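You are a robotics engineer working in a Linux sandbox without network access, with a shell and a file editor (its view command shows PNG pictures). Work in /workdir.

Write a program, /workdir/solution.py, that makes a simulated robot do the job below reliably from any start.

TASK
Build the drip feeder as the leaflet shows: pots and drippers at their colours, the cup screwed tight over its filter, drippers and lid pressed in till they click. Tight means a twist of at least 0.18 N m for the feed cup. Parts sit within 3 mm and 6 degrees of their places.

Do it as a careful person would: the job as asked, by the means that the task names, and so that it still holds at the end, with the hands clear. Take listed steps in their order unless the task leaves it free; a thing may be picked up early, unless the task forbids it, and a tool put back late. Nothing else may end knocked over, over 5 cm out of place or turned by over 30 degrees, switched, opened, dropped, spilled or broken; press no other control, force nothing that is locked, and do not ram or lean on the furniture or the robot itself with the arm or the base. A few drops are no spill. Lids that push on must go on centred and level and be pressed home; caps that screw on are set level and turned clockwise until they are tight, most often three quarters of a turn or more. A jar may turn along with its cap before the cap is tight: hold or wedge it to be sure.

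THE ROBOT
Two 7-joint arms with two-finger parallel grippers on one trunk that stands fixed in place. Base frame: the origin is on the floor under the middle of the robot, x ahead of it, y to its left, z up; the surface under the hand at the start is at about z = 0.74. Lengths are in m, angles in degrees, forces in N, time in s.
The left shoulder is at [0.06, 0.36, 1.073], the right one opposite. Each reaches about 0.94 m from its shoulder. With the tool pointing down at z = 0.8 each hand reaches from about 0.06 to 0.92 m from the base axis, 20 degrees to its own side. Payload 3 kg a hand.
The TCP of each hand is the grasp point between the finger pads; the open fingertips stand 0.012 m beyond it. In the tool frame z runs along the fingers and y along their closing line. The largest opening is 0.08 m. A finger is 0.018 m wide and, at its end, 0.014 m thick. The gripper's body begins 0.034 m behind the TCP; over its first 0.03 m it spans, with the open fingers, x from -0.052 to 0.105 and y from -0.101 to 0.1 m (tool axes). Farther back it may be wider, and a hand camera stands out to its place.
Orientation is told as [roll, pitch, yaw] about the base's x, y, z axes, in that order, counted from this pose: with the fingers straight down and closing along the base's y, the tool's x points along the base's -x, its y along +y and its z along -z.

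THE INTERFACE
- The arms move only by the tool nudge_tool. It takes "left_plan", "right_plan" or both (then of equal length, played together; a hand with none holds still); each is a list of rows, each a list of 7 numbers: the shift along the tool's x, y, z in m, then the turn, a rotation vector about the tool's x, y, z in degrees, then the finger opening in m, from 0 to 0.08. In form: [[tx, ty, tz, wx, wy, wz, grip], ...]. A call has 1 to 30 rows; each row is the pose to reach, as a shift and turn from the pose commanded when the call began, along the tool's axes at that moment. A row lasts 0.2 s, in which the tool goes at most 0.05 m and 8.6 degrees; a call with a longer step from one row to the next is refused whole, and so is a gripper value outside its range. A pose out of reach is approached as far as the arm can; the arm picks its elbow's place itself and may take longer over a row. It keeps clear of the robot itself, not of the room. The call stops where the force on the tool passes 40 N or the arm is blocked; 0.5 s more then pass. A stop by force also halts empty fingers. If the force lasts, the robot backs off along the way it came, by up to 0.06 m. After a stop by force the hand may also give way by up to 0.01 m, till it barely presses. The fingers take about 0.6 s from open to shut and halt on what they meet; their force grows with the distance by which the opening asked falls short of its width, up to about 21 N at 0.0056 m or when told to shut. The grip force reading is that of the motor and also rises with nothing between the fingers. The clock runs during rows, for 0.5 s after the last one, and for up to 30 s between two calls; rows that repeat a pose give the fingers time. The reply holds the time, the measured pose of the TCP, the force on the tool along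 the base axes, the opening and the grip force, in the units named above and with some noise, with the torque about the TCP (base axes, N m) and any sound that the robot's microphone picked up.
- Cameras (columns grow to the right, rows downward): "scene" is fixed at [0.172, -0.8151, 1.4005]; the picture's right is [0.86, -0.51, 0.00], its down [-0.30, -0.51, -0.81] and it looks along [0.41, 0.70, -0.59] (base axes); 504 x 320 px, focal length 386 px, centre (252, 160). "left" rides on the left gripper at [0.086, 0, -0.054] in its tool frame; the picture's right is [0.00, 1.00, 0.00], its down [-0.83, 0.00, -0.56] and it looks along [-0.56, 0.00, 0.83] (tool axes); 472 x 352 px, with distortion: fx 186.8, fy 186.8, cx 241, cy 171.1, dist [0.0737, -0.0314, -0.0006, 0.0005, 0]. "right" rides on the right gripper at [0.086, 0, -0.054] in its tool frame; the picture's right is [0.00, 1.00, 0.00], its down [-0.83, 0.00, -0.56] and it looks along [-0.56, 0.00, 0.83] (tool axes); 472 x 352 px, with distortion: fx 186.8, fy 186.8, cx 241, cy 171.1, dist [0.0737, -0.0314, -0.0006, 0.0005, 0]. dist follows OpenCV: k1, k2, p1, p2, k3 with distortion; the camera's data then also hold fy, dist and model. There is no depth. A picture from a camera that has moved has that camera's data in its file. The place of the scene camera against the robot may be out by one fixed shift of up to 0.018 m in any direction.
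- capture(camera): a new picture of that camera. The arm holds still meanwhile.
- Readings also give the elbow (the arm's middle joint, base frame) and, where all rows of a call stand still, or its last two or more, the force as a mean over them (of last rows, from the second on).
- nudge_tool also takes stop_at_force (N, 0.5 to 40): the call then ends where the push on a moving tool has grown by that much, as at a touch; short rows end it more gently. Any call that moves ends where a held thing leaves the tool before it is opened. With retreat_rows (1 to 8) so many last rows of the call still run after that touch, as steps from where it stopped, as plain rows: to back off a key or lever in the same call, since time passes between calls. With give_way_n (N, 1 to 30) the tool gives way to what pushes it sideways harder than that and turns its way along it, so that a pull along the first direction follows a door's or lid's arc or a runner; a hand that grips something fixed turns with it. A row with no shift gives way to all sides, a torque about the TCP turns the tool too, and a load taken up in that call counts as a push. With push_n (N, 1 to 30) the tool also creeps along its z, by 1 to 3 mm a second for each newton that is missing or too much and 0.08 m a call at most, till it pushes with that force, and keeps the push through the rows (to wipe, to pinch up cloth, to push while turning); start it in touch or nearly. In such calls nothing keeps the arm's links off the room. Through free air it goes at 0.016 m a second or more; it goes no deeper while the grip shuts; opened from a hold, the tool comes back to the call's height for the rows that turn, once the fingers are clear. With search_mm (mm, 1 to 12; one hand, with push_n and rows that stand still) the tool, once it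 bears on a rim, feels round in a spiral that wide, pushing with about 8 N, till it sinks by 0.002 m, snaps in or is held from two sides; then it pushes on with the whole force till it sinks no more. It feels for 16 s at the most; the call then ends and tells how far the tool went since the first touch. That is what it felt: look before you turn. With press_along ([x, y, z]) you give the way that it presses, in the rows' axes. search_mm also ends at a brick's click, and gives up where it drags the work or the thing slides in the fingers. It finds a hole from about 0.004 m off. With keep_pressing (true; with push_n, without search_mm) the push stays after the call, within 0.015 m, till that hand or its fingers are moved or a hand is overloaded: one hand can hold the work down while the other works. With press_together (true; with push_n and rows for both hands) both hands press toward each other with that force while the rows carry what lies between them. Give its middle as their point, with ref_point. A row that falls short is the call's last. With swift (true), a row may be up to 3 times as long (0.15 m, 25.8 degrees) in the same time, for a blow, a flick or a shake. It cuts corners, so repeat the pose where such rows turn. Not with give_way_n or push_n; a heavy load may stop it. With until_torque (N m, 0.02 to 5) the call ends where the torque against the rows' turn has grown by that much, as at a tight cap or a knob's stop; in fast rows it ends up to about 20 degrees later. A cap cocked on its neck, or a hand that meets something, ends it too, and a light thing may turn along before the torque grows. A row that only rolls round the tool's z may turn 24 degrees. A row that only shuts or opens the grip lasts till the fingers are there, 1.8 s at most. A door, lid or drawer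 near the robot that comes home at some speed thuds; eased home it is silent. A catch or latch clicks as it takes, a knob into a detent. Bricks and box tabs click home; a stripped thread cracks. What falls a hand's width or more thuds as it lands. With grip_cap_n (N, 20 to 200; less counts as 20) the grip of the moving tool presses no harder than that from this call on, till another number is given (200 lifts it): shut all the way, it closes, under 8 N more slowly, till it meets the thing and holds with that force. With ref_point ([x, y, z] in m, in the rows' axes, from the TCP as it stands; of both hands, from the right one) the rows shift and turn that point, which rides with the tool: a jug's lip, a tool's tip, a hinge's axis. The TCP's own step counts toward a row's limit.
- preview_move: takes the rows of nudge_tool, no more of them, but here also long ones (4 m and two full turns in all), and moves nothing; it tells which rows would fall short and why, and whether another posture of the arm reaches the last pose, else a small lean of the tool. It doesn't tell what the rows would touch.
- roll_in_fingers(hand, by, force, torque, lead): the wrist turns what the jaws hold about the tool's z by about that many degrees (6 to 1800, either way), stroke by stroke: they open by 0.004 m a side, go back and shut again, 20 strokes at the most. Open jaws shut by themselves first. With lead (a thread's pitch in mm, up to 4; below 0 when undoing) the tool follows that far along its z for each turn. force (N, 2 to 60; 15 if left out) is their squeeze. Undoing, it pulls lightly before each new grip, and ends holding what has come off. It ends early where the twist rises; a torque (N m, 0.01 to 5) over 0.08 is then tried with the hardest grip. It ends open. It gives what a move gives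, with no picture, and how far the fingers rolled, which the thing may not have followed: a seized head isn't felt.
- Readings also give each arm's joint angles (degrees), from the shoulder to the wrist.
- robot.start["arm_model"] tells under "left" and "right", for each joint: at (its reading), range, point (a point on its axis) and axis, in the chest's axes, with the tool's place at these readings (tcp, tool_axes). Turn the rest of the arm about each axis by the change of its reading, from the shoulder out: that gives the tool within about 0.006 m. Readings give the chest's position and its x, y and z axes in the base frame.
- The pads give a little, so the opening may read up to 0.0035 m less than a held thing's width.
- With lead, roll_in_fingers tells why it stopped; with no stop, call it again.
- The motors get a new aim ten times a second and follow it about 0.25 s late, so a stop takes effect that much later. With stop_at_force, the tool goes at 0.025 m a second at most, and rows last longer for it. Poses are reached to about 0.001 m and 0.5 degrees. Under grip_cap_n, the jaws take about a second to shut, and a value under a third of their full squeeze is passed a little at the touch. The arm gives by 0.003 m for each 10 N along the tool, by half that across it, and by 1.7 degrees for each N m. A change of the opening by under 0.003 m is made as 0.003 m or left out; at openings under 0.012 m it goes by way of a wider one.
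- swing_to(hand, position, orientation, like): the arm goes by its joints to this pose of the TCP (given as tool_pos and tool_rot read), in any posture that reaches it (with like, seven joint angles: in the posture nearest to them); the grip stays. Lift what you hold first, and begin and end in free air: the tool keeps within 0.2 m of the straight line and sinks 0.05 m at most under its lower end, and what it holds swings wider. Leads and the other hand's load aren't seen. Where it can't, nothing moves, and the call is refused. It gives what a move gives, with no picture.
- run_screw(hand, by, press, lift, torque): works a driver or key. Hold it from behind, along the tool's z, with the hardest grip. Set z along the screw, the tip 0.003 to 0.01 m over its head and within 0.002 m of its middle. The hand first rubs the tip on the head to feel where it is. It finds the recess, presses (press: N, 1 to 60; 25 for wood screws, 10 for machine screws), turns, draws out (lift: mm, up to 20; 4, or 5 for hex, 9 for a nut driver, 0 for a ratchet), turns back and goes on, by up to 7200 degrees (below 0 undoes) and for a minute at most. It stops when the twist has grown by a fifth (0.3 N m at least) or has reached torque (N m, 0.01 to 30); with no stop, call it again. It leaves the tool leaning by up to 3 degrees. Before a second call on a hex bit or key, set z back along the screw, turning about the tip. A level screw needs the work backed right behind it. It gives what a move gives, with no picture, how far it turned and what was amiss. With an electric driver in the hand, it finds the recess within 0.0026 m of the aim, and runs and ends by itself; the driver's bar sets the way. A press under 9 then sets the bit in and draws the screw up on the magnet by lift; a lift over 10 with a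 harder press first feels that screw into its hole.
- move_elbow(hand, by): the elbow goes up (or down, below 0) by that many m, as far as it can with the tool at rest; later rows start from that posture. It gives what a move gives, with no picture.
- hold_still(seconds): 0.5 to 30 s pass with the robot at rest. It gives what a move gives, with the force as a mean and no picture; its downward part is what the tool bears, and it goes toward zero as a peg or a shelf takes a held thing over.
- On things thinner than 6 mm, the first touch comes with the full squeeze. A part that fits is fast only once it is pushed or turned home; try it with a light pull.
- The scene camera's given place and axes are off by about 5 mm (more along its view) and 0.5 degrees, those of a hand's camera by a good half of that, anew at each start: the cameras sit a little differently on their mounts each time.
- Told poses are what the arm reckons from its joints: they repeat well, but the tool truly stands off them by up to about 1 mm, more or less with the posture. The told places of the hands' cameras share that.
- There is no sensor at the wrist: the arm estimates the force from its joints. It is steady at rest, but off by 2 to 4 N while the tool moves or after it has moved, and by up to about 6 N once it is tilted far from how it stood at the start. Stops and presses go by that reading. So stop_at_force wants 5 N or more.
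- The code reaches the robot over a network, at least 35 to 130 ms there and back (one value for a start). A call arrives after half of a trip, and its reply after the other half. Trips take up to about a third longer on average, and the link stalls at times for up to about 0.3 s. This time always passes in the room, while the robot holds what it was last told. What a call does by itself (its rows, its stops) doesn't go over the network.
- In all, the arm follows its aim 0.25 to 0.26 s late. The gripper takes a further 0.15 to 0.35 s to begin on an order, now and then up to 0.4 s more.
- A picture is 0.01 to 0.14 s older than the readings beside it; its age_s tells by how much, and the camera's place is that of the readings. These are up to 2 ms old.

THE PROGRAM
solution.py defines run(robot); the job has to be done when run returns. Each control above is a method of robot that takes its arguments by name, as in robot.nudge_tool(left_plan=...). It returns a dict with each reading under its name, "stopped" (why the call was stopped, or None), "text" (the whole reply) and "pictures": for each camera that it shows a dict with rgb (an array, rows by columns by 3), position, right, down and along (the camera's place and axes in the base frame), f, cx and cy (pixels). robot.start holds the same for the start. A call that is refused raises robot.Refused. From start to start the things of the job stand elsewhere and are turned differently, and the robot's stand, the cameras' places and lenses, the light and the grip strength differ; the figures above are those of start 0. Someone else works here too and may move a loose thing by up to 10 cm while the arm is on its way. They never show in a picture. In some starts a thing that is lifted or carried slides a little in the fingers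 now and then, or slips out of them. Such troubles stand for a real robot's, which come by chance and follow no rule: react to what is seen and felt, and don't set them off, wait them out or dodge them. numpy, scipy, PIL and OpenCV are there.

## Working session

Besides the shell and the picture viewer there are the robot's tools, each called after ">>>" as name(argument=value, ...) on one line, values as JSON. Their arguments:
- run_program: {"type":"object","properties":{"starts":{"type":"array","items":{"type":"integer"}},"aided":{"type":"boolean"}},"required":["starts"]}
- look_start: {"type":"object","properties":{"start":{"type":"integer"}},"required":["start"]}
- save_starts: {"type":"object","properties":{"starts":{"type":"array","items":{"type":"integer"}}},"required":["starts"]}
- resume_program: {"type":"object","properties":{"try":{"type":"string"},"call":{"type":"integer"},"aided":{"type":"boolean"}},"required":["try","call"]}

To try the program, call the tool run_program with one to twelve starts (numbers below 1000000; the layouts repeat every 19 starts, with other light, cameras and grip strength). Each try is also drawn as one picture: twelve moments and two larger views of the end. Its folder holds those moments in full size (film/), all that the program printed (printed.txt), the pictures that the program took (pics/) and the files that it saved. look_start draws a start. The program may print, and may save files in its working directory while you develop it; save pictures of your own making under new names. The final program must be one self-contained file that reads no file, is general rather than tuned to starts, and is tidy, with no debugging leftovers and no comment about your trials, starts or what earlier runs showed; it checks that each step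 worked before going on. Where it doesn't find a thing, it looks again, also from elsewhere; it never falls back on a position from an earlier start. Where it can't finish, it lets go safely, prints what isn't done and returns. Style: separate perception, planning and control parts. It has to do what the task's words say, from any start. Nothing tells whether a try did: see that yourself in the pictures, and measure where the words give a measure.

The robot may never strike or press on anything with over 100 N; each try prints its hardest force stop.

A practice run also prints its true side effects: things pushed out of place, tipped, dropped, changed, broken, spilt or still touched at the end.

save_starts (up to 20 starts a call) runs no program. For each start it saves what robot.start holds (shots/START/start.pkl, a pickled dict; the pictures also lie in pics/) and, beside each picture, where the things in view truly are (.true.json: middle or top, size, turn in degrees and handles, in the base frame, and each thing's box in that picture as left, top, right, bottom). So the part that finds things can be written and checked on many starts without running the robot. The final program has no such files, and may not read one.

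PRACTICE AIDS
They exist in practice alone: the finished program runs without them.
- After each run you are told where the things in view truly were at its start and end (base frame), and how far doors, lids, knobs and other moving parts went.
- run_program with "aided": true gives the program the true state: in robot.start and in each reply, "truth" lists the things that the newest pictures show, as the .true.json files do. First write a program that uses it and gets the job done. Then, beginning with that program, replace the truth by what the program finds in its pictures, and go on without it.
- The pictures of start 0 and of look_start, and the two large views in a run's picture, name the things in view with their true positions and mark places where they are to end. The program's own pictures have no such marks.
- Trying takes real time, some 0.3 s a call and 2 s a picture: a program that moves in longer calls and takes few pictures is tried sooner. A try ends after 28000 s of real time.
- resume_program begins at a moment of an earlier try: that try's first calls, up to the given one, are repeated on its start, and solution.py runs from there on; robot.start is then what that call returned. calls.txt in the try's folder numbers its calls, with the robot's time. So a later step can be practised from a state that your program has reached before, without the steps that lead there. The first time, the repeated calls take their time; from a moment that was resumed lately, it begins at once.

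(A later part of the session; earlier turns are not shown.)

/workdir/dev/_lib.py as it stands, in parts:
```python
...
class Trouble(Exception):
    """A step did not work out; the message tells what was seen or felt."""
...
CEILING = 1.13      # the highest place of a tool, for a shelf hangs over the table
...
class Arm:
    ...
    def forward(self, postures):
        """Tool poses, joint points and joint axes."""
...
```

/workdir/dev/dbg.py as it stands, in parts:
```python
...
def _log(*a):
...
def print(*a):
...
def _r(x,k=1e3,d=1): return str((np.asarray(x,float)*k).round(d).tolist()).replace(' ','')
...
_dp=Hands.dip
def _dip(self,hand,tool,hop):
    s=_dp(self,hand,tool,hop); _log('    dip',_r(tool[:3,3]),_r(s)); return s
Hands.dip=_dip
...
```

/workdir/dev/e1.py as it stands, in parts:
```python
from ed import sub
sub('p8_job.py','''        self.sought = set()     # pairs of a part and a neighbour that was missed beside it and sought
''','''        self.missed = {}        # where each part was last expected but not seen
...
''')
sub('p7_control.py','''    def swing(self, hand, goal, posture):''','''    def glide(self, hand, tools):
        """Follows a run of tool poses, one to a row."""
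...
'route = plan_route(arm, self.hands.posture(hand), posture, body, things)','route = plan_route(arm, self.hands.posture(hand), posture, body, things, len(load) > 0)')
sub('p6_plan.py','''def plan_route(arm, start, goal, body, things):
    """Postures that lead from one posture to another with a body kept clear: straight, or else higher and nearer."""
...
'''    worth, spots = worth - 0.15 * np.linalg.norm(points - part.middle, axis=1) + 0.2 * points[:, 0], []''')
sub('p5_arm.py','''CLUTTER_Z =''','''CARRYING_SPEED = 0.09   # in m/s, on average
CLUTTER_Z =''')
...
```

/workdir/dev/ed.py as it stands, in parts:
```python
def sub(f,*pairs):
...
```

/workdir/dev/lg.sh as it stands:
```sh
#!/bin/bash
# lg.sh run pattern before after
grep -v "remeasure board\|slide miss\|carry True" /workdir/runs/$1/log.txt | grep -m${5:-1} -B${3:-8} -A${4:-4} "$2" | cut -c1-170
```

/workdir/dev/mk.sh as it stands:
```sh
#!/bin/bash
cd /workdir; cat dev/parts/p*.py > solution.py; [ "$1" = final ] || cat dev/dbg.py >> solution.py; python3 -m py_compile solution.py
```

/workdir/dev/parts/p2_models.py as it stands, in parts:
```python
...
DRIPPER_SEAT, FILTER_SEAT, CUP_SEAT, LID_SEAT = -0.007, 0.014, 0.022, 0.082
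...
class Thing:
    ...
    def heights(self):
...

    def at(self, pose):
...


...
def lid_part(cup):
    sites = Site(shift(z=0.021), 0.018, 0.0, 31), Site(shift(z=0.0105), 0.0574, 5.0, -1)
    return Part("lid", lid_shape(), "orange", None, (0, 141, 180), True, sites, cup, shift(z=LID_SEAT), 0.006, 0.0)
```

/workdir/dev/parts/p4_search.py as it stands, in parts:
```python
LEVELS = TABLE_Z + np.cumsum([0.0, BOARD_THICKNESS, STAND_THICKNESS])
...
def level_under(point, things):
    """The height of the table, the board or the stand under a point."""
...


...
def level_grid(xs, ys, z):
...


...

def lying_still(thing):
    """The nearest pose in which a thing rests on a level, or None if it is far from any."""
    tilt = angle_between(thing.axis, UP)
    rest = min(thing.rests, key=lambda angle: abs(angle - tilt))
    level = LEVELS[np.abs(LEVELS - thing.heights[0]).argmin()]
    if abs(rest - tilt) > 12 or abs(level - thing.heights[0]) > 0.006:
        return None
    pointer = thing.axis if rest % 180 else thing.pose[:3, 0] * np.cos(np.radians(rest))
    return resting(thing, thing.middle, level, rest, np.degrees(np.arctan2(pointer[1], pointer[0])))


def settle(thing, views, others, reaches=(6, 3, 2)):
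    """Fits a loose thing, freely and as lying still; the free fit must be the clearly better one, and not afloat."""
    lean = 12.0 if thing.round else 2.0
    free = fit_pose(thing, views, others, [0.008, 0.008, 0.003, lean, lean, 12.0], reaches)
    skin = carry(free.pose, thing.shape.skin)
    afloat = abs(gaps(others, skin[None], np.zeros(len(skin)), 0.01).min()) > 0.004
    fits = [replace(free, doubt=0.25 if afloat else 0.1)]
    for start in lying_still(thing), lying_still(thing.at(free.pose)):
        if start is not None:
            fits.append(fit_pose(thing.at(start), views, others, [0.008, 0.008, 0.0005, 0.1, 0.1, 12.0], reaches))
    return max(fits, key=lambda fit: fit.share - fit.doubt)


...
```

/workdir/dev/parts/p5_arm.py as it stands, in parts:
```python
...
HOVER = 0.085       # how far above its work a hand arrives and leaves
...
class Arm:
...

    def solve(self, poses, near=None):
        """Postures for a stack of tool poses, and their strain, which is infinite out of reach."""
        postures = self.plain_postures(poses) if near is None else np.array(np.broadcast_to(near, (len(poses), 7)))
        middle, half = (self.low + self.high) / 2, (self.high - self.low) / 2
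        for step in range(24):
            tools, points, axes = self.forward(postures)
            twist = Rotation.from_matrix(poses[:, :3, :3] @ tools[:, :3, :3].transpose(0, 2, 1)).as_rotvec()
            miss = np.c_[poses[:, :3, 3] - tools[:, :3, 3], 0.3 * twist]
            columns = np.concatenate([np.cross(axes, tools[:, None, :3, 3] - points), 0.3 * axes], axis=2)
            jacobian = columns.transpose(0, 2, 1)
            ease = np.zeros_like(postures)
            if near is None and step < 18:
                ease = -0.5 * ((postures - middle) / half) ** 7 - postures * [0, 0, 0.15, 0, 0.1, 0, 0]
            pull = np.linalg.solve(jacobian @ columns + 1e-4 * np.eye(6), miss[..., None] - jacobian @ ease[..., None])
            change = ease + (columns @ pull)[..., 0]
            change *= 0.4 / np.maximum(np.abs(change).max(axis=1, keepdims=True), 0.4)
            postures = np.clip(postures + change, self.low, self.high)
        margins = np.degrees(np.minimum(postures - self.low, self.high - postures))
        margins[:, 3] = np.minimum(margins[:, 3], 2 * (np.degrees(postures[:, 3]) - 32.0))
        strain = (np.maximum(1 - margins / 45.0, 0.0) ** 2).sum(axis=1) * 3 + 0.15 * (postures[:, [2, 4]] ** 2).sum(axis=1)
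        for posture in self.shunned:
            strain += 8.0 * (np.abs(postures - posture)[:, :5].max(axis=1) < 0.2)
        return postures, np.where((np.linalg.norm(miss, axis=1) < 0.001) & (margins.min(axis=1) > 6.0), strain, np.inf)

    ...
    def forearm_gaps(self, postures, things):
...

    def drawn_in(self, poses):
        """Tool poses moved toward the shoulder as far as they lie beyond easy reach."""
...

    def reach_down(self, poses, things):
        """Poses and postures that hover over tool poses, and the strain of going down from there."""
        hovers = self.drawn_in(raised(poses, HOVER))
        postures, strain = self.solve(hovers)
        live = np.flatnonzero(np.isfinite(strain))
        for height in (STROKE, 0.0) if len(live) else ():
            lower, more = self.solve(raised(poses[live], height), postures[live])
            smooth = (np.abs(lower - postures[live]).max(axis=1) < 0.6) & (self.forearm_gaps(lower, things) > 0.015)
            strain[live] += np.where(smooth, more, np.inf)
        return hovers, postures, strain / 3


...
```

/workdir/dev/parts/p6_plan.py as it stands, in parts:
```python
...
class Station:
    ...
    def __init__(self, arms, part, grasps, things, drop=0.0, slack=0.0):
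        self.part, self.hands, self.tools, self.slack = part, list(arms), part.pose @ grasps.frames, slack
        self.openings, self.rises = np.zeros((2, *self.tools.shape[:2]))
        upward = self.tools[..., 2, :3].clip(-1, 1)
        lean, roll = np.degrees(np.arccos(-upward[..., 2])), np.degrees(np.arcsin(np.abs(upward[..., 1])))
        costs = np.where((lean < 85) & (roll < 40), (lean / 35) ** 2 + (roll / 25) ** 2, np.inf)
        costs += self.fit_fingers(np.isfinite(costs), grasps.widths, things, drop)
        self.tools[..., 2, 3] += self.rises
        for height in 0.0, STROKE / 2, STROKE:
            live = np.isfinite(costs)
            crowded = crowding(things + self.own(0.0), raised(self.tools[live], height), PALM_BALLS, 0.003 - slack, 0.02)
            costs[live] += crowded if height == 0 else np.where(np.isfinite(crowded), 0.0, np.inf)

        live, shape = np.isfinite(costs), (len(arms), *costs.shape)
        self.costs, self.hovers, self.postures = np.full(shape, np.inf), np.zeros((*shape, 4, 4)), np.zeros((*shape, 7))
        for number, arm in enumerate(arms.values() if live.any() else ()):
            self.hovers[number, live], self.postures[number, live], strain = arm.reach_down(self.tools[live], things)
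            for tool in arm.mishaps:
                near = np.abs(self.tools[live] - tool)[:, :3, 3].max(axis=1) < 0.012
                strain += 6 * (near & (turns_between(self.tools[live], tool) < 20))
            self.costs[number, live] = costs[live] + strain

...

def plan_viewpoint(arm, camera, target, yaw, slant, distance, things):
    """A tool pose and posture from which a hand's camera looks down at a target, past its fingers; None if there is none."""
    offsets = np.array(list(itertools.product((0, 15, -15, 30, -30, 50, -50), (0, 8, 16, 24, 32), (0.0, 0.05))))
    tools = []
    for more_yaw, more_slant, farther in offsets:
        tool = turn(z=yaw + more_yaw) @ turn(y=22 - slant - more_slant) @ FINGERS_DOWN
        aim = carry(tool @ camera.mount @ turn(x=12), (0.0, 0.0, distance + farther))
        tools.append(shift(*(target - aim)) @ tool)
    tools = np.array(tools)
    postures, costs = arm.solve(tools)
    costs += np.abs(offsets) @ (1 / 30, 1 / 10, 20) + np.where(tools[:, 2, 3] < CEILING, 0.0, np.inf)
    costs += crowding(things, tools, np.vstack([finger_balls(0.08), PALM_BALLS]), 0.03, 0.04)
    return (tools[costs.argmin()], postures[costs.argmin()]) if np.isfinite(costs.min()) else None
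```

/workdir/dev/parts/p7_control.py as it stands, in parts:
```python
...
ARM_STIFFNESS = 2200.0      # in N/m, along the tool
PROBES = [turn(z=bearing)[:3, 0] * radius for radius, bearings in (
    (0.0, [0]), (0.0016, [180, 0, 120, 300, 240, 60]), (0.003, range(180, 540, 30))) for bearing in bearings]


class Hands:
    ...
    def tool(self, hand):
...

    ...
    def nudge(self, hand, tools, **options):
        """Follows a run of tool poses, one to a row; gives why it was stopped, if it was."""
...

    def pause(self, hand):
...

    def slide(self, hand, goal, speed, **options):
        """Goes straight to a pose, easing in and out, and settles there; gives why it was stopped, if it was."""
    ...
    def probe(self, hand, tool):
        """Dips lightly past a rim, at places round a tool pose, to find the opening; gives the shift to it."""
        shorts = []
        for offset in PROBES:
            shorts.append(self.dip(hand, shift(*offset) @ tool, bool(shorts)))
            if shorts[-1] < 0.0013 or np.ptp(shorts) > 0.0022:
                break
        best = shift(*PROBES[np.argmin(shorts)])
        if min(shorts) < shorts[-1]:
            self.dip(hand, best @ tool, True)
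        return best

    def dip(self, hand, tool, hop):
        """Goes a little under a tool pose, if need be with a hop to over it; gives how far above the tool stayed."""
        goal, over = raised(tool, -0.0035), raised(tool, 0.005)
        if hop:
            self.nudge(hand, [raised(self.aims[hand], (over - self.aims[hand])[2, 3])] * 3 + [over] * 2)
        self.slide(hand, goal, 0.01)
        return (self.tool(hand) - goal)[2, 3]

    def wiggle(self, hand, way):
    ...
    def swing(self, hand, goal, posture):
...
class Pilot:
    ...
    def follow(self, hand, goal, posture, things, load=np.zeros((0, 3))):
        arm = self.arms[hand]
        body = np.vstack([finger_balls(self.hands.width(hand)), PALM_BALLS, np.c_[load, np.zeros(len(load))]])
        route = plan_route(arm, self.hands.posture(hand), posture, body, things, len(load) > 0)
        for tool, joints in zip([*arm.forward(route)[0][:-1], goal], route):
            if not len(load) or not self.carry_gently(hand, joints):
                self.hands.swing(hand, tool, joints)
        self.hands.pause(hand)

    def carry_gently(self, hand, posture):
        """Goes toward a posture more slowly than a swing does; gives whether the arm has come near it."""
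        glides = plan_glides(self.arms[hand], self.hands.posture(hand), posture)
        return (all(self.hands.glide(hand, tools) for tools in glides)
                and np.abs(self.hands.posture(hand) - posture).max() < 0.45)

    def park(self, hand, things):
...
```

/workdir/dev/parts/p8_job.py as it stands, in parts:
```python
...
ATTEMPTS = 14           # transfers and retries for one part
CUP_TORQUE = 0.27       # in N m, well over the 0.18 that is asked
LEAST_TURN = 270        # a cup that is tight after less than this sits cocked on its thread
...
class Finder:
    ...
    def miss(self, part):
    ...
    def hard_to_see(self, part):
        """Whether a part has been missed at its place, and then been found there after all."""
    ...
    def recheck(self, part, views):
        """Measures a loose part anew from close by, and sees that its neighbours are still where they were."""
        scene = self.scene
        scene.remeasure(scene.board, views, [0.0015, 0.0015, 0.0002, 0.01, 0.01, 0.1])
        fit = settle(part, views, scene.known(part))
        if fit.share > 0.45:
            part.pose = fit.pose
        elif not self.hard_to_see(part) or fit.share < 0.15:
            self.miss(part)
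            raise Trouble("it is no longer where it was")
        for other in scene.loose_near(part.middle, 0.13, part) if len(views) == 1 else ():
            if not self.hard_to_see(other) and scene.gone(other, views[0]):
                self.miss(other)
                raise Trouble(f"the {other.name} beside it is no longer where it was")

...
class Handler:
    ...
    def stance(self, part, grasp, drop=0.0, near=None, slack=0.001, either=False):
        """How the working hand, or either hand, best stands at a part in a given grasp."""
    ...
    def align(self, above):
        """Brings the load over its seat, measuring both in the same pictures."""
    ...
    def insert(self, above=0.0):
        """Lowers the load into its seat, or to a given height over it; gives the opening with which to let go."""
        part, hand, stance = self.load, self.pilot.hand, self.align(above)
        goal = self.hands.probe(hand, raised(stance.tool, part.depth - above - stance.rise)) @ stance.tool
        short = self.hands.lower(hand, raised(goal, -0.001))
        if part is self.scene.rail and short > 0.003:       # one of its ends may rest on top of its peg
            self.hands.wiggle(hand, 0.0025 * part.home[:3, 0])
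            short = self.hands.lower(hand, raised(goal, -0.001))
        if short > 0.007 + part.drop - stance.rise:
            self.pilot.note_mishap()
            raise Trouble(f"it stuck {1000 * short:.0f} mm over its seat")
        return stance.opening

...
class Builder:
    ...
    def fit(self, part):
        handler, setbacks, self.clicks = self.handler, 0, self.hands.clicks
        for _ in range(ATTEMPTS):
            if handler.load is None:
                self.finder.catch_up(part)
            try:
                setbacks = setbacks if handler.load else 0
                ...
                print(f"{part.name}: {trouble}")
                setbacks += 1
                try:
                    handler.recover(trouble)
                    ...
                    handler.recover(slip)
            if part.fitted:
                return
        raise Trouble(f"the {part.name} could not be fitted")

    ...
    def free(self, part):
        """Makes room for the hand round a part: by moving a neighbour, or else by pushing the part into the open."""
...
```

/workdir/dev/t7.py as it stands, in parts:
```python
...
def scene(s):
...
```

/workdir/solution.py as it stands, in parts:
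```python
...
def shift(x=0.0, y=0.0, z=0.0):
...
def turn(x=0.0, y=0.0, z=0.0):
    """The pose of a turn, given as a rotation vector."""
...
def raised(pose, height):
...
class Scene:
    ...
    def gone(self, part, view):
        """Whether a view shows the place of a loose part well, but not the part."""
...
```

```bash
cd /workdir; cat dev/ed.py; cat > dev/e_.py <<'E'
from ed import sub
sub('p7_control.py','''PROBES = [turn(z=bearing)[:3, 0] * radius for radius, bearings in (
    (0.0, [0]), (0.0016, [180, 0, 120, 300, 240, 60]), (0.003, range(180, 540, 30))) for bearing in bearings]
''','''MOST_DIPS = 12
''')
sub('p7_control.py','''        shorts = []
        for offset in PROBES:
            shorts.append(self.dip(hand, shift(*offset) @ tool, bool(shorts)))
            if shorts[-1] < 0.0013 or np.ptp(shorts) > 0.0022:
                break
        best = shift(*PROBES[np.argmin(shorts)])
        if min(shorts) < shorts[-1]:
            self.dip(hand, best @ tool, True)
        return best

    def dip(self, hand, tool, hop):
        """Goes a little under a tool pose, if need be with a hop to over it; gives how far above the tool stayed."""
        goal, over = raised(tool, -0.0035), raised(tool, 0.005)
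        if hop:
            self.nudge(hand, [raised(self.aims[hand], (over - self.aims[hand])[2, 3])] * 3 + [over] * 2)
        self.slide(hand, goal, 0.01)
        return (self.tool(hand) - goal)[2, 3]
''','''        clicks, aims, ends, floor = self.clicks, [np.zeros(3)], [], -0.0035
        while True:
            self.dip(hand, shift(*aims[-1]) @ tool, floor, bool(ends))
            ends.append((self.tool(hand) - tool)[:3, 3])
            if ends[-1][2] < floor + 0.0012 or self.clicks > clicks or len(ends) > MOST_DIPS:
                return shift(*aims[-1])
            floor = max(floor, ends[-1][2] - 0.0032)
            lowest = aims[np.argmin(np.array(ends)[:, 2])]
            aims.append(likeliest_opening(np.array(aims), np.array(ends)) if len(ends) < MOST_DIPS else lowest)

    def dip(self, hand, tool, floor, hop):
        """Goes to a height just under a tool pose, if need be with a hop to over it first."""
        over = raised(tool, 0.005)
        if hop:
            self.nudge(hand, [raised(self.aims[hand], (over - self.aims[hand])[2, 3])] * 3 + [over] * 2)
        self.slide(hand, raised(tool, floor), 0.01)
''')
sub('p6_plan.py','''def plan_viewpoint(''','''def likeliest_opening(aims, ends):
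    """Where an opening most likely lies, from the aims of some dips and their ends on its rim or on its chamfer."""
    places = level_grid(*[np.linspace(-0.0045, 0.0045, 37)] * 2, 0.0).reshape(-1, 1, 3)
    rims = ends[:, 2] + np.maximum(0.0026 - np.linalg.norm((places - ends)[..., :2], axis=2), 0.0)
    misfits = np.log1p(((rims - rims.mean(axis=1, keepdims=True)) / 0.0007) ** 2) * 3
    tried = 8 * np.exp(-(np.linalg.norm(places - aims, axis=2) / 0.0009) ** 2)
    unlikely = ((rims.mean(axis=1) - 0.0005) / 0.001) ** 2 + (np.linalg.norm(places[:, 0], axis=1) / 0.0018) ** 2
    return places[((misfits + tried).sum(axis=1) + unlikely).argmin(), 0]


def plan_viewpoint(''')
sub('p2_models.py','shift(z=LID_SEAT), 0.006, 0.0)','shift(z=LID_SEAT), 0.007, 0.0)')
sub('p8_job.py','''        part, hand, stance = self.load, self.pilot.hand, self.align(above)
        goal = self.hands.probe(hand, raised(stance.tool, part.depth - above - stance.rise)) @ stance.tool
        short =''','''        part, hand, stance, clicks = self.load, self.pilot.hand, self.align(above), self.hands.clicks
        goal = self.hands.probe(hand, raised(stance.tool, part.depth - above - stance.rise)) @ stance.tool
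        if self.hands.clicks > clicks:
            return stance.opening
        short =''')
sub('p8_job.py','''        if short > 0.007 + part.drop - stance.rise:''','''        if short > 0.007 + part.drop - stance.rise and self.hands.clicks == clicks:''')
sub('p8_job.py','''        if fit.share > 0.45:
            part.pose = fit.pose
        elif not self.hard_to_see(part) or fit.share < 0.15:
            self.miss(part)''','''        if fit.share > 0.45:
            part.pose = fit.pose
        if fit.share < 0.15 or not self.hard_to_see(part) and (fit.share <= 0.45 or scene.gone(part, views[-1])):
            self.miss(part)''')
sub('p4_search.py','''def lying_still(thing):
    """The nearest pose in which a thing rests on a level, or None if it is far from any."""''','''def lying_still(thing, others):
    """The nearest pose in which a thing rests on the level under it, or None if it is far from any."""''')
sub('p4_search.py','LEVELS[np.abs(LEVELS - thing.heights[0]).argmin()]','level_under(thing.middle, others)')
sub('p4_search.py','lying_still(thing), lying_still(thing.at(free.pose))','lying_still(thing, others), lying_still(thing.at(free.pose), others)')
# slack in reach
sub('p5_arm.py','''    def solve(self, poses, near=None):
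        """Postures for a stack of tool poses, and their strain, which is infinite out of reach."""''','''    def solve(self, poses, near=None, spare=6.0):
        """Postures for a stack of tool poses, and their strain, which is infinite without so many degrees to spare."""''')
sub('p5_arm.py','margins.min(axis=1) > 6.0','margins.min(axis=1) > spare')
sub('p5_arm.py','''    def reach_down(self, poses, things):''','''    def reach_down(self, poses, things, slack=0.0):''')
sub('p5_arm.py','''        hovers = self.drawn_in(raised(poses, HOVER))
        postures, strain = self.solve(hovers)''','''        hovers, spare = self.drawn_in(raised(poses, HOVER)), 3.0 if slack else 8.0
        postures, strain = self.solve(hovers, spare=spare)''')
sub('p5_arm.py','''postures[live])
            smooth = (np.abs(lower - postures[live]).max(axis=1) < 0.6) & (self.forearm_gaps(lower, things) > 0.015)''','''postures[live], spare)
            smooth = np.abs(lower - postures[live]).max(axis=1) < (0.7 if slack else 0.6)
            smooth &= self.forearm_gaps(lower, things) > 0.015 - slack''')
sub('p6_plan.py','''            self.hovers[number, live], self.postures[number, live], strain = arm.reach_down(self.tools[live], things)
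''','''            *hovering, strain = arm.reach_down(self.tools[live], things, slack)
            self.hovers[number, live], self.postures[number, live] = hovering
''')
sub('../dbg.py','''def _dip(self,hand,tool,hop):
    s=_dp(self,hand,tool,hop); _log('    dip',_r(tool[:3,3]),_r(s)); return s''','''def _dip(self,hand,tool,floor,hop):
    _dp(self,hand,tool,floor,hop); _log('    dip',_r(tool[:3,3]),_r((self.tool(hand)-tool)[2,3]+.0035),_r(floor),self.readings[hand+'_force'],self.readings[hand+'_ft_torque'])''')
E
cd dev && python3 e_.py && ./mk.sh && cd .. && cat > dev/t9.py <<'E'
import sys; sys.path.insert(0,'/workdir'); import numpy as np
from solution import likeliest_opening
rng=np.random.default_rng(0)
for R,inn,sig in ((.0026,.001,.0012),(.0020,.001,.0012),(.0035,.001,.0012),(.0026,.0007,.002),(.0012,.001,.0015)):
    ns=[]
    for t in range(300):
        c=rng.normal(0,sig,2); rim=rng.normal(.0005,.0006); aims=[np.zeros(3)]; ends=[]; bias=rng.normal(0,.0003,2)
        for n in range(1,14):
            p=aims[-1][:2]+bias+rng.normal(0,.00035,2); d=np.linalg.norm(p-c)
            if d<inn: break
            ends.append([*p,rim-max(R-d,0)+rng.normal(0,.0002)])
            aims.append(likeliest_opening(np.array(aims),np.array(ends)))
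        ns.append(n)
    print(R,inn,sig,np.mean(ns).round(2),np.bincount(ns))
E
python3 dev/t9.py
```

```text
def sub(f,*pairs):
    p='/workdir/dev/parts/'+f if f[0]=='p' else f; s=open(p).read()
    for a,b in zip(pairs[::2],pairs[1::2]):
        assert s.count(a)==1,(f,s.count(a),a[:70]); s=s.replace(a,b)
    open(p,'w').write(s)Traceback (most recent call last):
  File "/workdir/dev/e_.py", line 89, in <module>
    sub('../dbg.py','''def _dip(self,hand,tool,hop):
    ~~~^^^^^^^^^^^^^^^^^^^^^^^^^^^^^^^^^^^^^^^^^^^^^
        s=_dp(self,hand,tool,hop); _log('    dip',_r(tool[:3,3]),_r(s)); return s''','''def _dip(self,hand,tool,floor,hop):
        ^^^^^^^^^^^^^^^^^^^^^^^^^^^^^^^^^^^^^^^^^^^^^^^^^^^^^^^^^^^^^^^^^^^^^^^^^^^^^^^^^^^^^^^^^^^^^^^^^^^^^^^^^^^^^^^^^^^
        _dp(self,hand,tool,floor,hop); _log('    dip',_r(tool[:3,3]),_r((self.tool(hand)-tool)[2,3]+.0035),_r(floor),self.readings[hand+'_force'],self.readings[hand+'_ft_torque'])''')
        ^^^^^^^^^^^^^^^^^^^^^^^^^^^^^^^^^^^^^^^^^^^^^^^^^^^^^^^^^^^^^^^^^^^^^^^^^^^^^^^^^^^^^^^^^^^^^^^^^^^^^^^^^^^^^^^^^^^^^^^^^^^^^^^^^^^^^^^^^^^^^^^^^^^^^^^^^^^^^^^^^^^^^^^^^^^^^^^
  File "/workdir/dev/ed.py", line 2, in sub
    p='/workdir/dev/parts/'+f if f[0]=='p' else f; s=open(p).read()
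                                                     ~~~~^^^
FileNotFoundError: [Errno 2] No such file or directory: '../dbg.py'
python3.13: can't open file '/workdir/dev/dev/t9.py': [Errno 2] No such file or directory
```

```bash
cd /workdir/dev; cat > e_.py <<'E'
from ed import sub
sub('dbg.py','''def _dip(self,hand,tool,hop):
    s=_dp(self,hand,tool,hop); _log('    dip',_r(tool[:3,3]),_r(s)); return s''','''def _dip(self,hand,tool,floor,hop):
    _dp(self,hand,tool,floor,hop); _log('    dip',_r(tool[:3,3]),_r((self.tool(hand)-tool)[2,3]+.0035),_r(floor),self.readings[hand+'_force'],self.readings[hand+'_ft_torque'])''')
E
python3 e_.py && ./mk.sh; cd /workdir; cat > dev/t9.py <<'E'
import sys; sys.path.insert(0,'/workdir'); import numpy as np
from solution import likeliest_opening
rng=np.random.default_rng(0)
for R,inn,sig in ((.0026,.001,.0012),(.0020,.001,.0012),(.0035,.001,.0012),(.0026,.0007,.002),(.0012,.001,.0015)):
    ns=[]
    for t in range(300):
        c=rng.normal(0,sig,2); rim=rng.normal(.0005,.0006); aims=[np.zeros(3)]; ends=[]; bias=rng.normal(0,.0003,2)
        for n in range(1,14):
            p=aims[-1][:2]+bias+rng.normal(0,.00035,2); d=np.linalg.norm(p-c)
            if d<inn: break
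            ends.append([*p,rim-max(R-d,0)+rng.normal(0,.0002)])
            aims.append(likeliest_opening(np.array(aims),np.array(ends)))
        ns.append(n)
    print(R,inn,sig,np.mean(ns).round(2),np.bincount(ns))
E
python3 dev/t9.py
```

```text
0.0026 0.001 0.0012 3.51 [ 0 65 44 52 68 31 14  9  4  5  2  1  2  3]
0.002 0.001 0.0012 4.4 [ 0 71 33 52 35 33 21  8  8  4  2  3  3 27]
0.0035 0.001 0.0012 3.72 [ 0 66 35 43 71 38 16  9  8  4  2  2  2  4]
0.0026 0.0007 0.002 6.74 [ 0 22 23 26 31 37 19 23 25 15 13  8 15 43]
0.0012 0.001 0.0015 6.76 [  0  66  38  22  12  13  12  12   7   3   5   4   3 103]
```

```bash
cd /workdir; cat > dev/t9.py <<'E'
import sys; sys.path.insert(0,'/workdir'); import numpy as np
from solution import level_grid
places = level_grid(*[np.linspace(-0.0045, 0.0045, 37)] * 2, 0.0).reshape(-1, 1, 3)
def lo(aims,ends,R,w,tw,tr,pr):
    rims = ends[:, 2] + np.maximum(R - np.linalg.norm((places - ends)[..., :2], axis=2), 0.0)
    misfits = np.log1p(((rims - rims.mean(axis=1, keepdims=True)) / 0.0007) ** 2) * w
    tried = tw * np.exp(-(np.linalg.norm(places - aims, axis=2) / tr) ** 2)
    unlikely = ((rims.mean(axis=1) - 0.0005) / 0.001) ** 2 + (np.linalg.norm(places[:, 0], axis=1) / pr) ** 2
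    return places[((misfits + tried).sum(axis=1) + unlikely).argmin(), 0]
for par in [(.0026,3,8,.0009,.0018),(.0022,3,8,.0009,.0018),(.0022,3,6,.0008,.0014),(.0026,2,6,.0008,.0014),(.0022,5,6,.0008,.0014),(.0026,3,5,.0007,.0012),(.0022,3,5,.0007,.0018)]:
  rng=np.random.default_rng(0); o=[]
  for R,inn,sig in ((.0026,.001,.0012),(.0020,.001,.0012),(.0035,.001,.0012),(.0026,.0007,.002),(.0014,.001,.0015)):
    ns=[]
    for t in range(400):
        c=rng.normal(0,sig,2); rim=rng.normal(.0005,.0006); aims=[np.zeros(3)]; ends=[]; bias=rng.normal(0,.0003,2)
        for n in range(1,14):
            p=aims[-1][:2]+bias+rng.normal(0,.00035,2); d=np.linalg.norm(p-c)
            if d<inn: break
            ends.append([*p,rim-max(R-d,0)+rng.normal(0,.0002)])
            aims.append(lo(np.array(aims),np.array(ends),*par))
        ns.append(n)
    o.append(f"{np.mean(ns):.1f}/{np.mean(np.array(ns)==13)*100:.0f}%")
  print(par,*o)
E
python3 dev/t9.py
```

```text
(0.0026, 3, 8, 0.0009, 0.0018) 3.5/1% 4.3/9% 3.9/1% 6.6/9% 7.1/36%
(0.0022, 3, 8, 0.0009, 0.0018) 3.7/1% 4.0/6% 4.1/3% 7.5/22% 6.7/28%
(0.0022, 3, 6, 0.0008, 0.0014) 3.5/1% 3.8/2% 4.0/2% 7.0/18% 5.9/18%
(0.0026, 2, 6, 0.0008, 0.0014) 3.3/0% 3.7/3% 3.5/0% 6.7/14% 6.0/22%
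(0.0022, 5, 6, 0.0008, 0.0014) 3.6/1% 3.5/2% 4.2/3% 6.5/14% 6.0/21%
(0.0026, 3, 5, 0.0007, 0.0012) 3.2/0% 3.5/2% 3.4/1% 6.5/15% 5.7/20%
(0.0022, 3, 5, 0.0007, 0.0018) 3.6/0% 3.9/2% 4.1/3% 6.8/16% 6.2/21%
```

```bash
cd /workdir/dev; cat > e_.py <<'E'
from ed import sub
sub('p6_plan.py','8 * np.exp(-(np.linalg.norm(places - aims, axis=2) / 0.0009)','5 * np.exp(-(np.linalg.norm(places - aims, axis=2) / 0.0007)','axis=1) / 0.0018) ** 2','axis=1) / 0.0013) ** 2')
sub('p7_control.py','''        for tool, joints in zip([*arm.forward(route)[0][:-1], goal], route):
            if not len(load) or not self.carry_gently(hand, joints):
                self.hands.swing(hand, tool, joints)
        self.hands.pause(hand)
''','''        try:
            for tool, joints in zip([*arm.forward(route)[0][:-1], goal], route):
                if not len(load) or not self.carry_gently(hand, joints):
                    self.hands.swing(hand, tool, joints)
        except Bumped:
            arm.shunned.append(posture)
            tool = self.hands.tool(hand)
            self.hands.slide(hand, raised(tool, np.clip(CEILING - 0.1 - tool[2, 3], 0.0, 0.06)), 0.05)
            raise
        self.hands.pause(hand)
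''')
sub('p8_job.py','''        handler, setbacks, self.clicks = self.handler, 0, self.hands.clicks
        for _ in range(ATTEMPTS):''','''        handler, setbacks, bumps, self.clicks = self.handler, 0, 0, self.hands.clicks
        for _ in range(ATTEMPTS):''','''                setbacks += 1
''','''                setbacks, bumps = setbacks + 1, bumps + isinstance(trouble, Bumped)
''','''            if part.fitted:
                return
        raise Trouble(f"the {part.name} could not be fitted")''','''            if part.fitted or bumps > MOST_BUMPS:
                break
        if not part.fitted:
            raise Trouble(f"the {part.name} could not be fitted")''','''CUP_TORQUE = 0.27 ''','''MOST_BUMPS = 3          # with one part, before the job is given up
CUP_TORQUE = 0.27 ''')
E
python3 e_.py && ./mk.sh
```

```text
(no output)
```

>>> run_program(starts=[59,67,68,69,70,71,72,73], aided=true)

```text
start 59: the program ran to its end; ended at 1019 s after 601 calls; force stops 0; side effects: none; picture: runs/026_start59/film.png
truly, at the start (base frame, m): red seedling pot middle [0.543, -0.245, 0.766], turned -116.0 degrees; green seedling pot middle [0.66, 0.22, 0.787], turned -90.0 degrees; yellow seedling pot middle [0.549, 0.327, 0.765], turned 88.0 degrees; blue feed rail middle [0.853, 0.0, 0.766], turned -90.0 degrees; feed filter middle [0.776, 0.306, 0.764], turned 38.0 degrees; red dripper middle [0.762, 0.237, 0.757], turned 13.0 degrees; green dripper middle [0.592, -0.317, 0.748], turned -141.0 degrees; yellow dripper middle [0.706, -0.206, 0.757], turned 115.0 degrees; feed cup middle [0.768, -0.307, 0.794], turned 59.0 degrees; orange cup lid middle [0.863, 0.215, 0.763], turned 150.0 degrees; feeder stand middle [0.706,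 0.0, 0.807], turned -90.0 degrees; feeder board middle [0.76, 0.0, 0.756], turned -90.0 degrees; muslin middle [0.696, -0.594, 0.757], its own corners [[0.803, -0.53, 0.741], [0.762, -0.635, 0.741], [0.723, -0.735, 0.761], [0.549, -0.522, 0.741]], 38% lying open
truly, at the end (base frame, m): red seedling pot middle [0.682, 0.084, 0.795], turned 29.0 degrees; green seedling pot middle [0.683, -0.001, 0.795], turned -33.0 degrees; yellow seedling pot middle [0.683, -0.085, 0.795], turned 50.0 degrees; blue feed rail middle [0.731, 0.0, 0.87], turned -90.0 degrees; red dripper middle [0.698, 0.085, 0.87], turned -18.0 degrees; green dripper middle [0.698, 0.0, 0.87], turned -161.0 degrees; yellow dripper middle [0.698, -0.085, 0.87], turned -138.0 degrees; feed cup middle [0.757, 0.0, 0.92], turned -13.0 degrees; orange cup lid middle [0.756, 0.0, 0.972], turned 77.0 degrees
yellow pot: it slipped out of the fingers
rail: it slipped out of the fingers
red dripper: the grasp failed, 0 mm short and 0 mm wide
red dripper: it slipped out of the fingers

start 67: the program ran to its end; ended at 806 s after 438 calls; force stops 0; side effects: none; picture: runs/026_start67/film.png
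truly, at the start (base frame, m): red seedling pot middle [0.6, -0.347, 0.787], turned 29.0 degrees; green seedling pot middle [0.493, 0.128, 0.778], turned -45.0 degrees; yellow seedling pot middle [0.607, 0.228, 0.787], turned 170.0 degrees; blue feed rail middle [0.803, -0.1, 0.766], turned -90.0 degrees; feed filter middle [0.729, 0.191, 0.764], turned 153.0 degrees; red dripper middle [0.69, 0.12, 0.773], turned -90.0 degrees; green dripper middle [0.515, -0.372, 0.748], turned -59.0 degrees; yellow dripper middle [0.69, -0.32, 0.773], turned -90.0 degrees; feed cup middle [0.695, -0.4, 0.794], turned -90.0 degrees; orange cup lid middle [0.795, 0.103, 0.763], turned 77.0 degrees; feeder stand middle [0.656, -0.1, 0.807], turned -90.0 degrees
truly, at the end (base frame, m): red seedling pot middle [0.632, -0.016, 0.795], turned 28.0 degrees; green seedling pot middle [0.632, -0.101, 0.795], turned 45.0 degrees; yellow seedling pot middle [0.632, -0.185, 0.795], turned 6.0 degrees; blue feed rail middle [0.681, -0.1, 0.87], turned -90.0 degrees; red dripper middle [0.648, -0.015, 0.87], turned 162.0 degrees; green dripper middle [0.648, -0.1, 0.87], turned -124.0 degrees; yellow dripper middle [0.648, -0.185, 0.87], turned -131.0 degrees; feed cup middle [0.707, -0.1, 0.92], turned 149.0 degrees; orange cup lid middle [0.706, -0.1, 0.972], turned 2.0 degrees

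start 68: the program ran to its end; ended at 995 s after 540 calls; force stops 0; side effects: none; picture: runs/026_start68/film.png
truly, at the start (base frame, m): red seedling pot middle [0.45, -0.344, 0.765], turned -100.0 degrees; green seedling pot middle [0.56, 0.12, 0.787], turned -90.0 degrees; yellow seedling pot middle [0.436, 0.218, 0.765], turned -77.0 degrees; blue feed rail middle [0.791, -0.229, 0.766], turned -112.0 degrees; feed filter middle [0.628, 0.238, 0.764], turned 83.0 degrees; red dripper middle [0.622, 0.144, 0.757], turned 123.0 degrees; green dripper middle [0.459, -0.427, 0.748], turned 62.0 degrees; yellow dripper middle [0.629, -0.338, 0.77], turned 92.0 degrees; feed cup middle [0.671, -0.493, 0.785], turned -150.0 degrees; orange cup lid middle [0.704, 0.145, 0.763], turned -172.0 degrees; feeder stand middle [0.607, -0.1, 0.807], turned -90.0 degrees; feeder leaflet middle [0.922, 0.16, 0.873], turned -90.0 degrees; feeder board middle [0.66, -0.1, 0.756], turned -90.0 degrees; muslin middle [0.596, -0.694, 0.757], its own corners [[0.703, -0.63, 0.741], [0.662, -0.735, 0.741], [0.623, -0.835, 0.761], [0.449, -0.622, 0.741]], 38% lying open
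truly, at the end (base frame, m): red seedling pot middle [0.583, -0.015, 0.795], turned 138.0 degrees; green seedling pot middle [0.581, -0.1, 0.795], turned 147.0 degrees; yellow seedling pot middle [0.583, -0.185, 0.795], turned 125.0 degrees; blue feed rail middle [0.631, -0.1, 0.87], turned -90.0 degrees; red dripper middle [0.598, -0.015, 0.87], turned -101.0 degrees; green dripper middle [0.598, -0.1, 0.87], turned -106.0 degrees; yellow dripper middle [0.598, -0.185, 0.87], turned -156.0 degrees; feed cup middle [0.657, -0.1, 0.92], turned -163.0 degrees; orange cup lid middle [0.656, -0.1, 0.972], turned -35.0 degrees; muslin middle [0.596, -0.694, 0.757], its own corners [[0.703, -0.63, 0.741], [0.662, -0.735, 0.741], [0.623, -0.835, 0.761], [0.449, -0.622, 0.741]], 38% lying open
red dripper: the grasp failed, 16 mm short and 0 mm wide

start 69: the program ran to its end; ended at 833 s after 473 calls; force stops 0; side effects: none; picture: runs/026_start69/film.png
truly, at the start (base frame, m): red seedling pot middle [0.61, -0.32, 0.787], turned -90.0 degrees; green seedling pot middle [0.568, 0.122, 0.787], turned -131.0 degrees; yellow seedling pot middle [0.61, 0.2, 0.787], turned -90.0 degrees; blue feed rail middle [0.803, -0.1, 0.766], turned -90.0 degrees; feed filter middle [0.673, 0.305, 0.755], turned 148.0 degrees; red dripper middle [0.735, 0.107, 0.757], turned 169.0 degrees; green dripper middle [0.524, -0.378, 0.748], turned 47.0 degrees; yellow dripper middle [0.69, -0.32, 0.773], turned -90.0 degrees; feed cup middle [0.714, -0.519, 0.785], turned 174.0 degrees; orange cup lid middle [0.805, 0.107, 0.763], turned 42.0 degrees; feeder stand middle [0.656, -0.1, 0.807], turned -90.0 degrees; feeder board middle [0.71, -0.1, 0.756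], turned -90.0 degrees
truly, at the end (base frame, m): red seedling pot middle [0.632, -0.016, 0.795], turned -178.0 degrees; green seedling pot middle [0.632, -0.1, 0.795], turned 80.0 degrees; yellow seedling pot middle [0.632, -0.185, 0.795], turned 131.0 degrees; blue feed rail middle [0.681, -0.1, 0.87], turned -90.0 degrees; red dripper middle [0.648, -0.015, 0.87], turned -73.0 degrees; green dripper middle [0.648, -0.1, 0.87], turned -105.0 degrees; yellow dripper middle [0.648, -0.185, 0.87], turned -135.0 degrees; feed cup middle [0.707, -0.1, 0.92], turned 42.0 degrees; orange cup lid middle [0.706, -0.1, 0.972], turned -32.0 degrees
rail: it slipped out of the fingers

start 70: the program ran to its end; ended at 995 s after 571 calls; force stops 0; side effects: none; picture: runs/026_start70/film.png
truly, at the start (base frame, m): red seedling pot middle [0.549, -0.234, 0.765], turned -83.0 degrees; green seedling pot middle [0.502, 0.246, 0.778], turned -176.0 degrees; yellow seedling pot middle [0.679, 0.292, 0.787], turned -177.0 degrees; blue feed rail middle [0.853, 0.0, 0.766], turned -90.0 degrees; feed filter middle [0.762, 0.382, 0.755], turned -14.0 degrees; red dripper middle [0.74, 0.22, 0.773], turned -90.0 degrees; green dripper middle [0.659, -0.36, 0.754], turned -25.0 degrees; yellow dripper middle [0.712, -0.238, 0.757], turned -170.0 degrees; feed cup middle [0.783, -0.306, 0.794], turned -26.0 degrees; orange cup lid middle [0.82, 0.23, 0.763], turned -90.0 degrees; feeder stand middle [0.706, 0.0, 0.807], turned -90.0 degrees; feeder board middle [0.76, 0.0, 0.756], turned -90.0 degrees
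truly, at the end (base frame, m): red seedling pot middle [0.681, 0.085, 0.795], turned 147.0 degrees; green seedling pot middle [0.682, 0.001, 0.795], turned -16.0 degrees; yellow seedling pot middle [0.683, -0.084, 0.795], turned -110.0 degrees; blue feed rail middle [0.731, 0.0, 0.87], turned -90.0 degrees; red dripper middle [0.698, 0.085, 0.87], turned -106.0 degrees; green dripper middle [0.698, 0.0, 0.87], turned -124.0 degrees; yellow dripper middle [0.698, -0.085, 0.87], turned -168.0 degrees; feed cup middle [0.757, 0.0, 0.92], turned 115.0 degrees; orange cup lid middle [0.756, 0.0, 0.972], turned -161.0 degrees
red pot: it slipped out of the fingers
green pot: it slipped out of the fingers
green dripper: there is no room for the hand
cup: it slipped out of the fingers

start 71: the program ran to its end; ended at 957 s after 541 calls; force stops 0; side effects: none; picture: runs/026_start71/film.png
truly, at the start (base frame, m): red seedling pot middle [0.575, -0.336, 0.787], turned -91.0 degrees; green seedling pot middle [0.514, 0.113, 0.778], turned -47.0 degrees; yellow seedling pot middle [0.633, 0.222, 0.787], turned -40.0 degrees; blue feed rail middle [0.803, -0.1, 0.766], turned -90.0 degrees; feed filter middle [0.714, 0.213, 0.764], turned 75.0 degrees; red dripper middle [0.691, 0.159, 0.757], turned 76.0 degrees; green dripper middle [0.529, -0.447, 0.748], turned 65.0 degrees; yellow dripper middle [0.68, -0.298, 0.77], turned 72.0 degrees; feed cup middle [0.689, -0.563, 0.769], turned -177.0 degrees; orange cup lid middle [0.807, 0.134, 0.763], turned -62.0 degrees; feeder stand middle [0.657, -0.1, 0.807], turned -90.0 degrees; feeder board middle [0.71, -0.1, 0.756], turned -90.0 degrees
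truly, at the end (base frame, m): red seedling pot middle [0.632, -0.016, 0.795], turned -149.0 degrees; green seedling pot middle [0.633, -0.101, 0.795], turned 57.0 degrees; yellow seedling pot middle [0.632, -0.184, 0.795], turned 156.0 degrees; blue feed rail middle [0.681, -0.1, 0.87], turned -90.0 degrees; red dripper middle [0.648, -0.015, 0.87], turned -35.0 degrees; green dripper middle [0.648, -0.1, 0.87], turned -101.0 degrees; yellow dripper middle [0.648, -0.185, 0.87], turned -41.0 degrees; feed cup middle [0.707, -0.1, 0.92], turned -76.0 degrees; orange cup lid middle [0.706, -0.1, 0.972], turned -136.0 degrees
rail: it is no longer where it was
red dripper: there is no room for the hand

start 72: the program ran to its end; ended at 1166 s after 653 calls; force stops 0; side effects: none; picture: runs/026_start72/film.png
truly, at the start (base frame, m): red seedling pot middle [0.638, -0.303, 0.778], turned -46.0 degrees; green seedling pot middle [0.638, 0.074, 0.778], turned -137.0 degrees; yellow seedling pot middle [0.593, 0.159, 0.765], turned 91.0 degrees; blue feed rail middle [0.903, -0.15, 0.766], turned -90.0 degrees; feed filter middle [0.816, 0.171, 0.764], turned -50.0 degrees; red dripper middle [0.815, 0.111, 0.757], turned -93.0 degrees; green dripper middle [0.608, -0.447, 0.748], turned 76.0 degrees; yellow dripper middle [0.824, -0.358, 0.757], turned -155.0 degrees; feed cup middle [0.81, -0.431, 0.794], turned -37.0 degrees; orange cup lid middle [0.912, 0.114, 0.763], turned 85.0 degrees
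truly, at the end (base frame, m): red seedling pot middle [0.733, -0.065, 0.795], turned -105.0 degrees; green seedling pot middle [0.733, -0.149, 0.795], turned 161.0 degrees; yellow seedling pot middle [0.734, -0.234, 0.795], turned -124.0 degrees; blue feed rail middle [0.781, -0.15, 0.87], turned -90.0 degrees; red dripper middle [0.749, -0.065, 0.87], turned 25.0 degrees; green dripper middle [0.748, -0.15, 0.87], turned -140.0 degrees; yellow dripper middle [0.748, -0.235, 0.87], turned -137.0 degrees; feed cup middle [0.807, -0.15, 0.92], turned -114.0 degrees; orange cup lid middle [0.807, -0.15, 0.972], turned 123.0 degrees
red dripper: it stuck 20 mm over its seat
yellow dripper: it slipped out of the fingers
filter: it stuck 10 mm over its seat
filter: it stuck 10 mm over its seat

start 73: the program ran to its end; ended at 855 s after 510 calls; force stops 0; side effects: none; picture: runs/026_start73/film.png
truly, at the start (base frame, m): red seedling pot middle [0.561, -0.336, 0.778], turned -35.0 degrees; green seedling pot middle [0.543, 0.112, 0.765], turned 129.0 degrees; yellow seedling pot middle [0.56, 0.262, 0.778], turned 109.0 degrees; blue feed rail middle [0.853, -0.1, 0.766], turned -90.0 degrees; feed filter middle [0.763, 0.314, 0.755], turned 141.0 degrees; red dripper middle [0.74, 0.12, 0.773], turned -90.0 degrees; green dripper middle [0.7, -0.386, 0.757], turned -93.0 degrees; yellow dripper middle [0.76, -0.346, 0.757], turned 165.0 degrees; feed cup middle [0.774, -0.442, 0.794], turned 72.0 degrees; orange cup lid middle [0.824, 0.175, 0.763], turned 167.0 degrees; feeder stand middle [0.707, -0.1, 0.807], turned -90.0 degrees
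truly, at the end (base frame, m): red seedling pot middle [0.683, -0.015, 0.795], turned 179.0 degrees; green seedling pot middle [0.682, -0.1, 0.795], turned 49.0 degrees; yellow seedling pot middle [0.682, -0.185, 0.795], turned -53.0 degrees; blue feed rail middle [0.731, -0.1, 0.87], turned -90.0 degrees; red dripper middle [0.698, -0.015, 0.87], turned -99.0 degrees; green dripper middle [0.698, -0.1, 0.87], turned -125.0 degrees; yellow dripper middle [0.698, -0.185, 0.87], turned -117.0 degrees; feed cup middle [0.757, -0.1, 0.92], turned 123.0 degrees; orange cup lid middle [0.756, -0.1, 0.972], turned 122.0 degrees
green dripper: there is no room for the hand
filter: it is no longer where it was
```

```bash
cd /workdir; python3 dev/dips.py '026*' | awk 'NF>4 || /==/'; dev/lg.sh 026_start59 "grasp failed" 5 8; dev/lg.sh 026_start68 "grasp failed" 8 8
```

```text
== pot 24
== rail 8
   026/59 d2.7 d2.0 d1.7 d-0.2 m7:2.4
   026/72 d2.0 d0.9 7N@887.0 m12:1.7
== dripper 25
   026/71 d5.1 d4.9 d5.2 d5.1 d5.2 d5.0 d4.4 d3.2 7N@913.6 12N@907.1
   026/72 d0.0 7N@917.4 12N@916.4  red dripper: it stuck 20 mm over its se
== filter 10
   026/59 d2.8 d3.3 d2.9 d3.5 d1.8 d1.3 m7:-0.2
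   026/68 d2.2 d1.8 d-0.2 m7:0.0
   026/71 d2.5 d1.7 d1.8 d1.2 m7:0.1
   026/72 d0.7 7N@915.3 12N@915.1  filter: it stuck 10 mm over its seat
   026/72 d0.2 7N@914.8 12N@915.2  filter: it stuck 10 mm over its seat
== cup 8
== lid 8
   026/59 d1.7 d-0.4 m7:3.4 26N@985.5! m26:10.4
   026/67 d1.9 d0.2 m7:3.7 26N@984.9! m26:10.3
   026/68 d2.3 d1.9 d1.2 d0.7 m7:2.4 26N@984.9! m26:10.4
   026/69 d2.7 d2.7 d0.2 m7:4.1 26N@990.0! m26:10.7
   026/70 d-0.0 m7:3.8 26N@984.4! m26:10.4
   026/71 d-0.1 m7:4.0 26N@984.5! m26:10.5
   026/72 d0.0 m7:3.4 26N@985.1! m26:10.4
   026/73 d-0.0 m7:3.0 26N@984.5! m26:10.6
[237 351s]   seated rail True 0.84 0.84 [-0.4,0.8,-0.1] 0.4 ERR[-0.0,-1.8,0.8] tilt 1.0/1
[237 351s] PRINT fitted the rail
[237 351s] PLAN red dripper left c10.2 tilt13 lean90 w13/27 final=False 6.4s
[243 364s]   settle red dripper 0.7 0.0 [-0.3,-1.3,0.2] ERR[-1.3,-2.1,1.0] tilt 77.0/77
[246 368s]   settle red dripper 0.65 0.0 [0.3,-0.1,0.4] ERR[-1.1,-2.1,1.4] tilt 77.0/77
[250 375s] PRINT red dripper: the grasp failed, 0 mm short and 0 mm wide
[252 378s] PLAN red dripper left c16.2 tilt13 lean90 w13/27 final=False 17.3s
[256 390s]   settle red dripper 0.74 0.0 [0.2,1.4,-0.5] ERR[-1.9,-1.7,0.9] tilt 77.0/77
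[259 394s]   settle red dripper 0.69 0.0 [0.3,-0.1,0.2] ERR[-1.6,-1.8,1.1] tilt 77.0/77
[270 415s]   held red dripper shares [0.67,0.88] d [2.0,-0.6,-1.6] [4.9,1.9,-0.8] ERR[-0.1,-0.2,1.1] tilt 81.8/82
[273 423s]     nudge 7.0 [0.4884, 0.1035, 0.7743] [-0.9, 0.0, -0.5] 0.0 stopped in row 7 (left hand): the held thing left the tool
[273 423s] PRINT red dripper: it slipped out of the fingers
[284 434s]  search red dripper 0.87 [0.481,0.098,0.749] 77 ERR[-0.4,-0.0,0.5] tilt 77.0/77
[284 434s] PLAN red dripper left c4.3 tilt37 lean40 w21/35 final=True 7.0s
[229 380s]     dip [624.5,-99.1,886.4] -0.0 -3.5 [0.4, -0.1, 0.9] [-0.01, -0.06, -0.13]
[235 388s]   seated rail True 0.87 0.96 [-0.5,-0.1,-0.2] 0.1 ERR[-0.5,0.8,0.0] tilt 1.1/1
[235 388s] PRINT fitted the rail
[235 388s] PLAN red dripper left c6.8 tilt7 lean70 w21/35 final=True 8.1s
[244 407s]   settle red dripper 0.95 0.0 [-2.6,-1.9,-1.2] ERR[-4.4,-3.3,-0.7] tilt 77.0/77
[247 411s]   settle red dripper 0.91 0.0 [0.2,0.3,1.0] ERR[-4.2,-3.0,0.3] tilt 77.0/77
[249 415s]     nudge 8.0 [0.6397, 0.1561, 0.7848] [0.3, 0.7, -1.1] 0.0351 stopped in row 8 (left hand): TOUCH
[250 417s]     nudge 13.0 [0.6402, 0.156, 0.7844] [0.3, 0.5, -0.6] 0.0351 stopped in row 9 (left hand): TOUCH
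[250 417s] PRINT red dripper: the grasp failed, 16 mm short and 0 mm wide
[252 420s] PLAN red dripper left c7.1 tilt3 lean80 w21/35 final=False 7.9s
[258 438s]   settle red dripper 0.77 0.0 [2.9,2.5,-0.5] ERR[-1.4,-0.5,-0.2] tilt 77.0/77
[261 442s]   settle red dripper 0.76 0.0 [-0.0,-0.1,0.2] ERR[-1.4,-0.6,0.0] tilt 77.0/77
[272 461s]   held red dripper shares [0.81,0.8] d [-0.2,-0.2,-1.0] [0.1,0.5,-0.4] ERR[-0.2,-0.8,-0.2] tilt 77.6/80
[280 474s]   settle red dripper 0.87 0.0 [-1.3,0.1,-0.0] ERR[-1.4,-0.8,0.4] tilt 77.0/77
[280 474s] PLAN red dripper right c4.2 tilt37 lean40 w21/35 final=True 4.2s
[289 492s]   settle red dripper 0.87 0.0 [0.7,1.4,0.3] ERR[-0.7,0.6,0.7] tilt 77.0/77
[292 496s]   settle red dripper 0.88 0.0 [-0.2,0.0,0.4] ERR[-0.9,0.6,1.1] tilt 77.0/77
```

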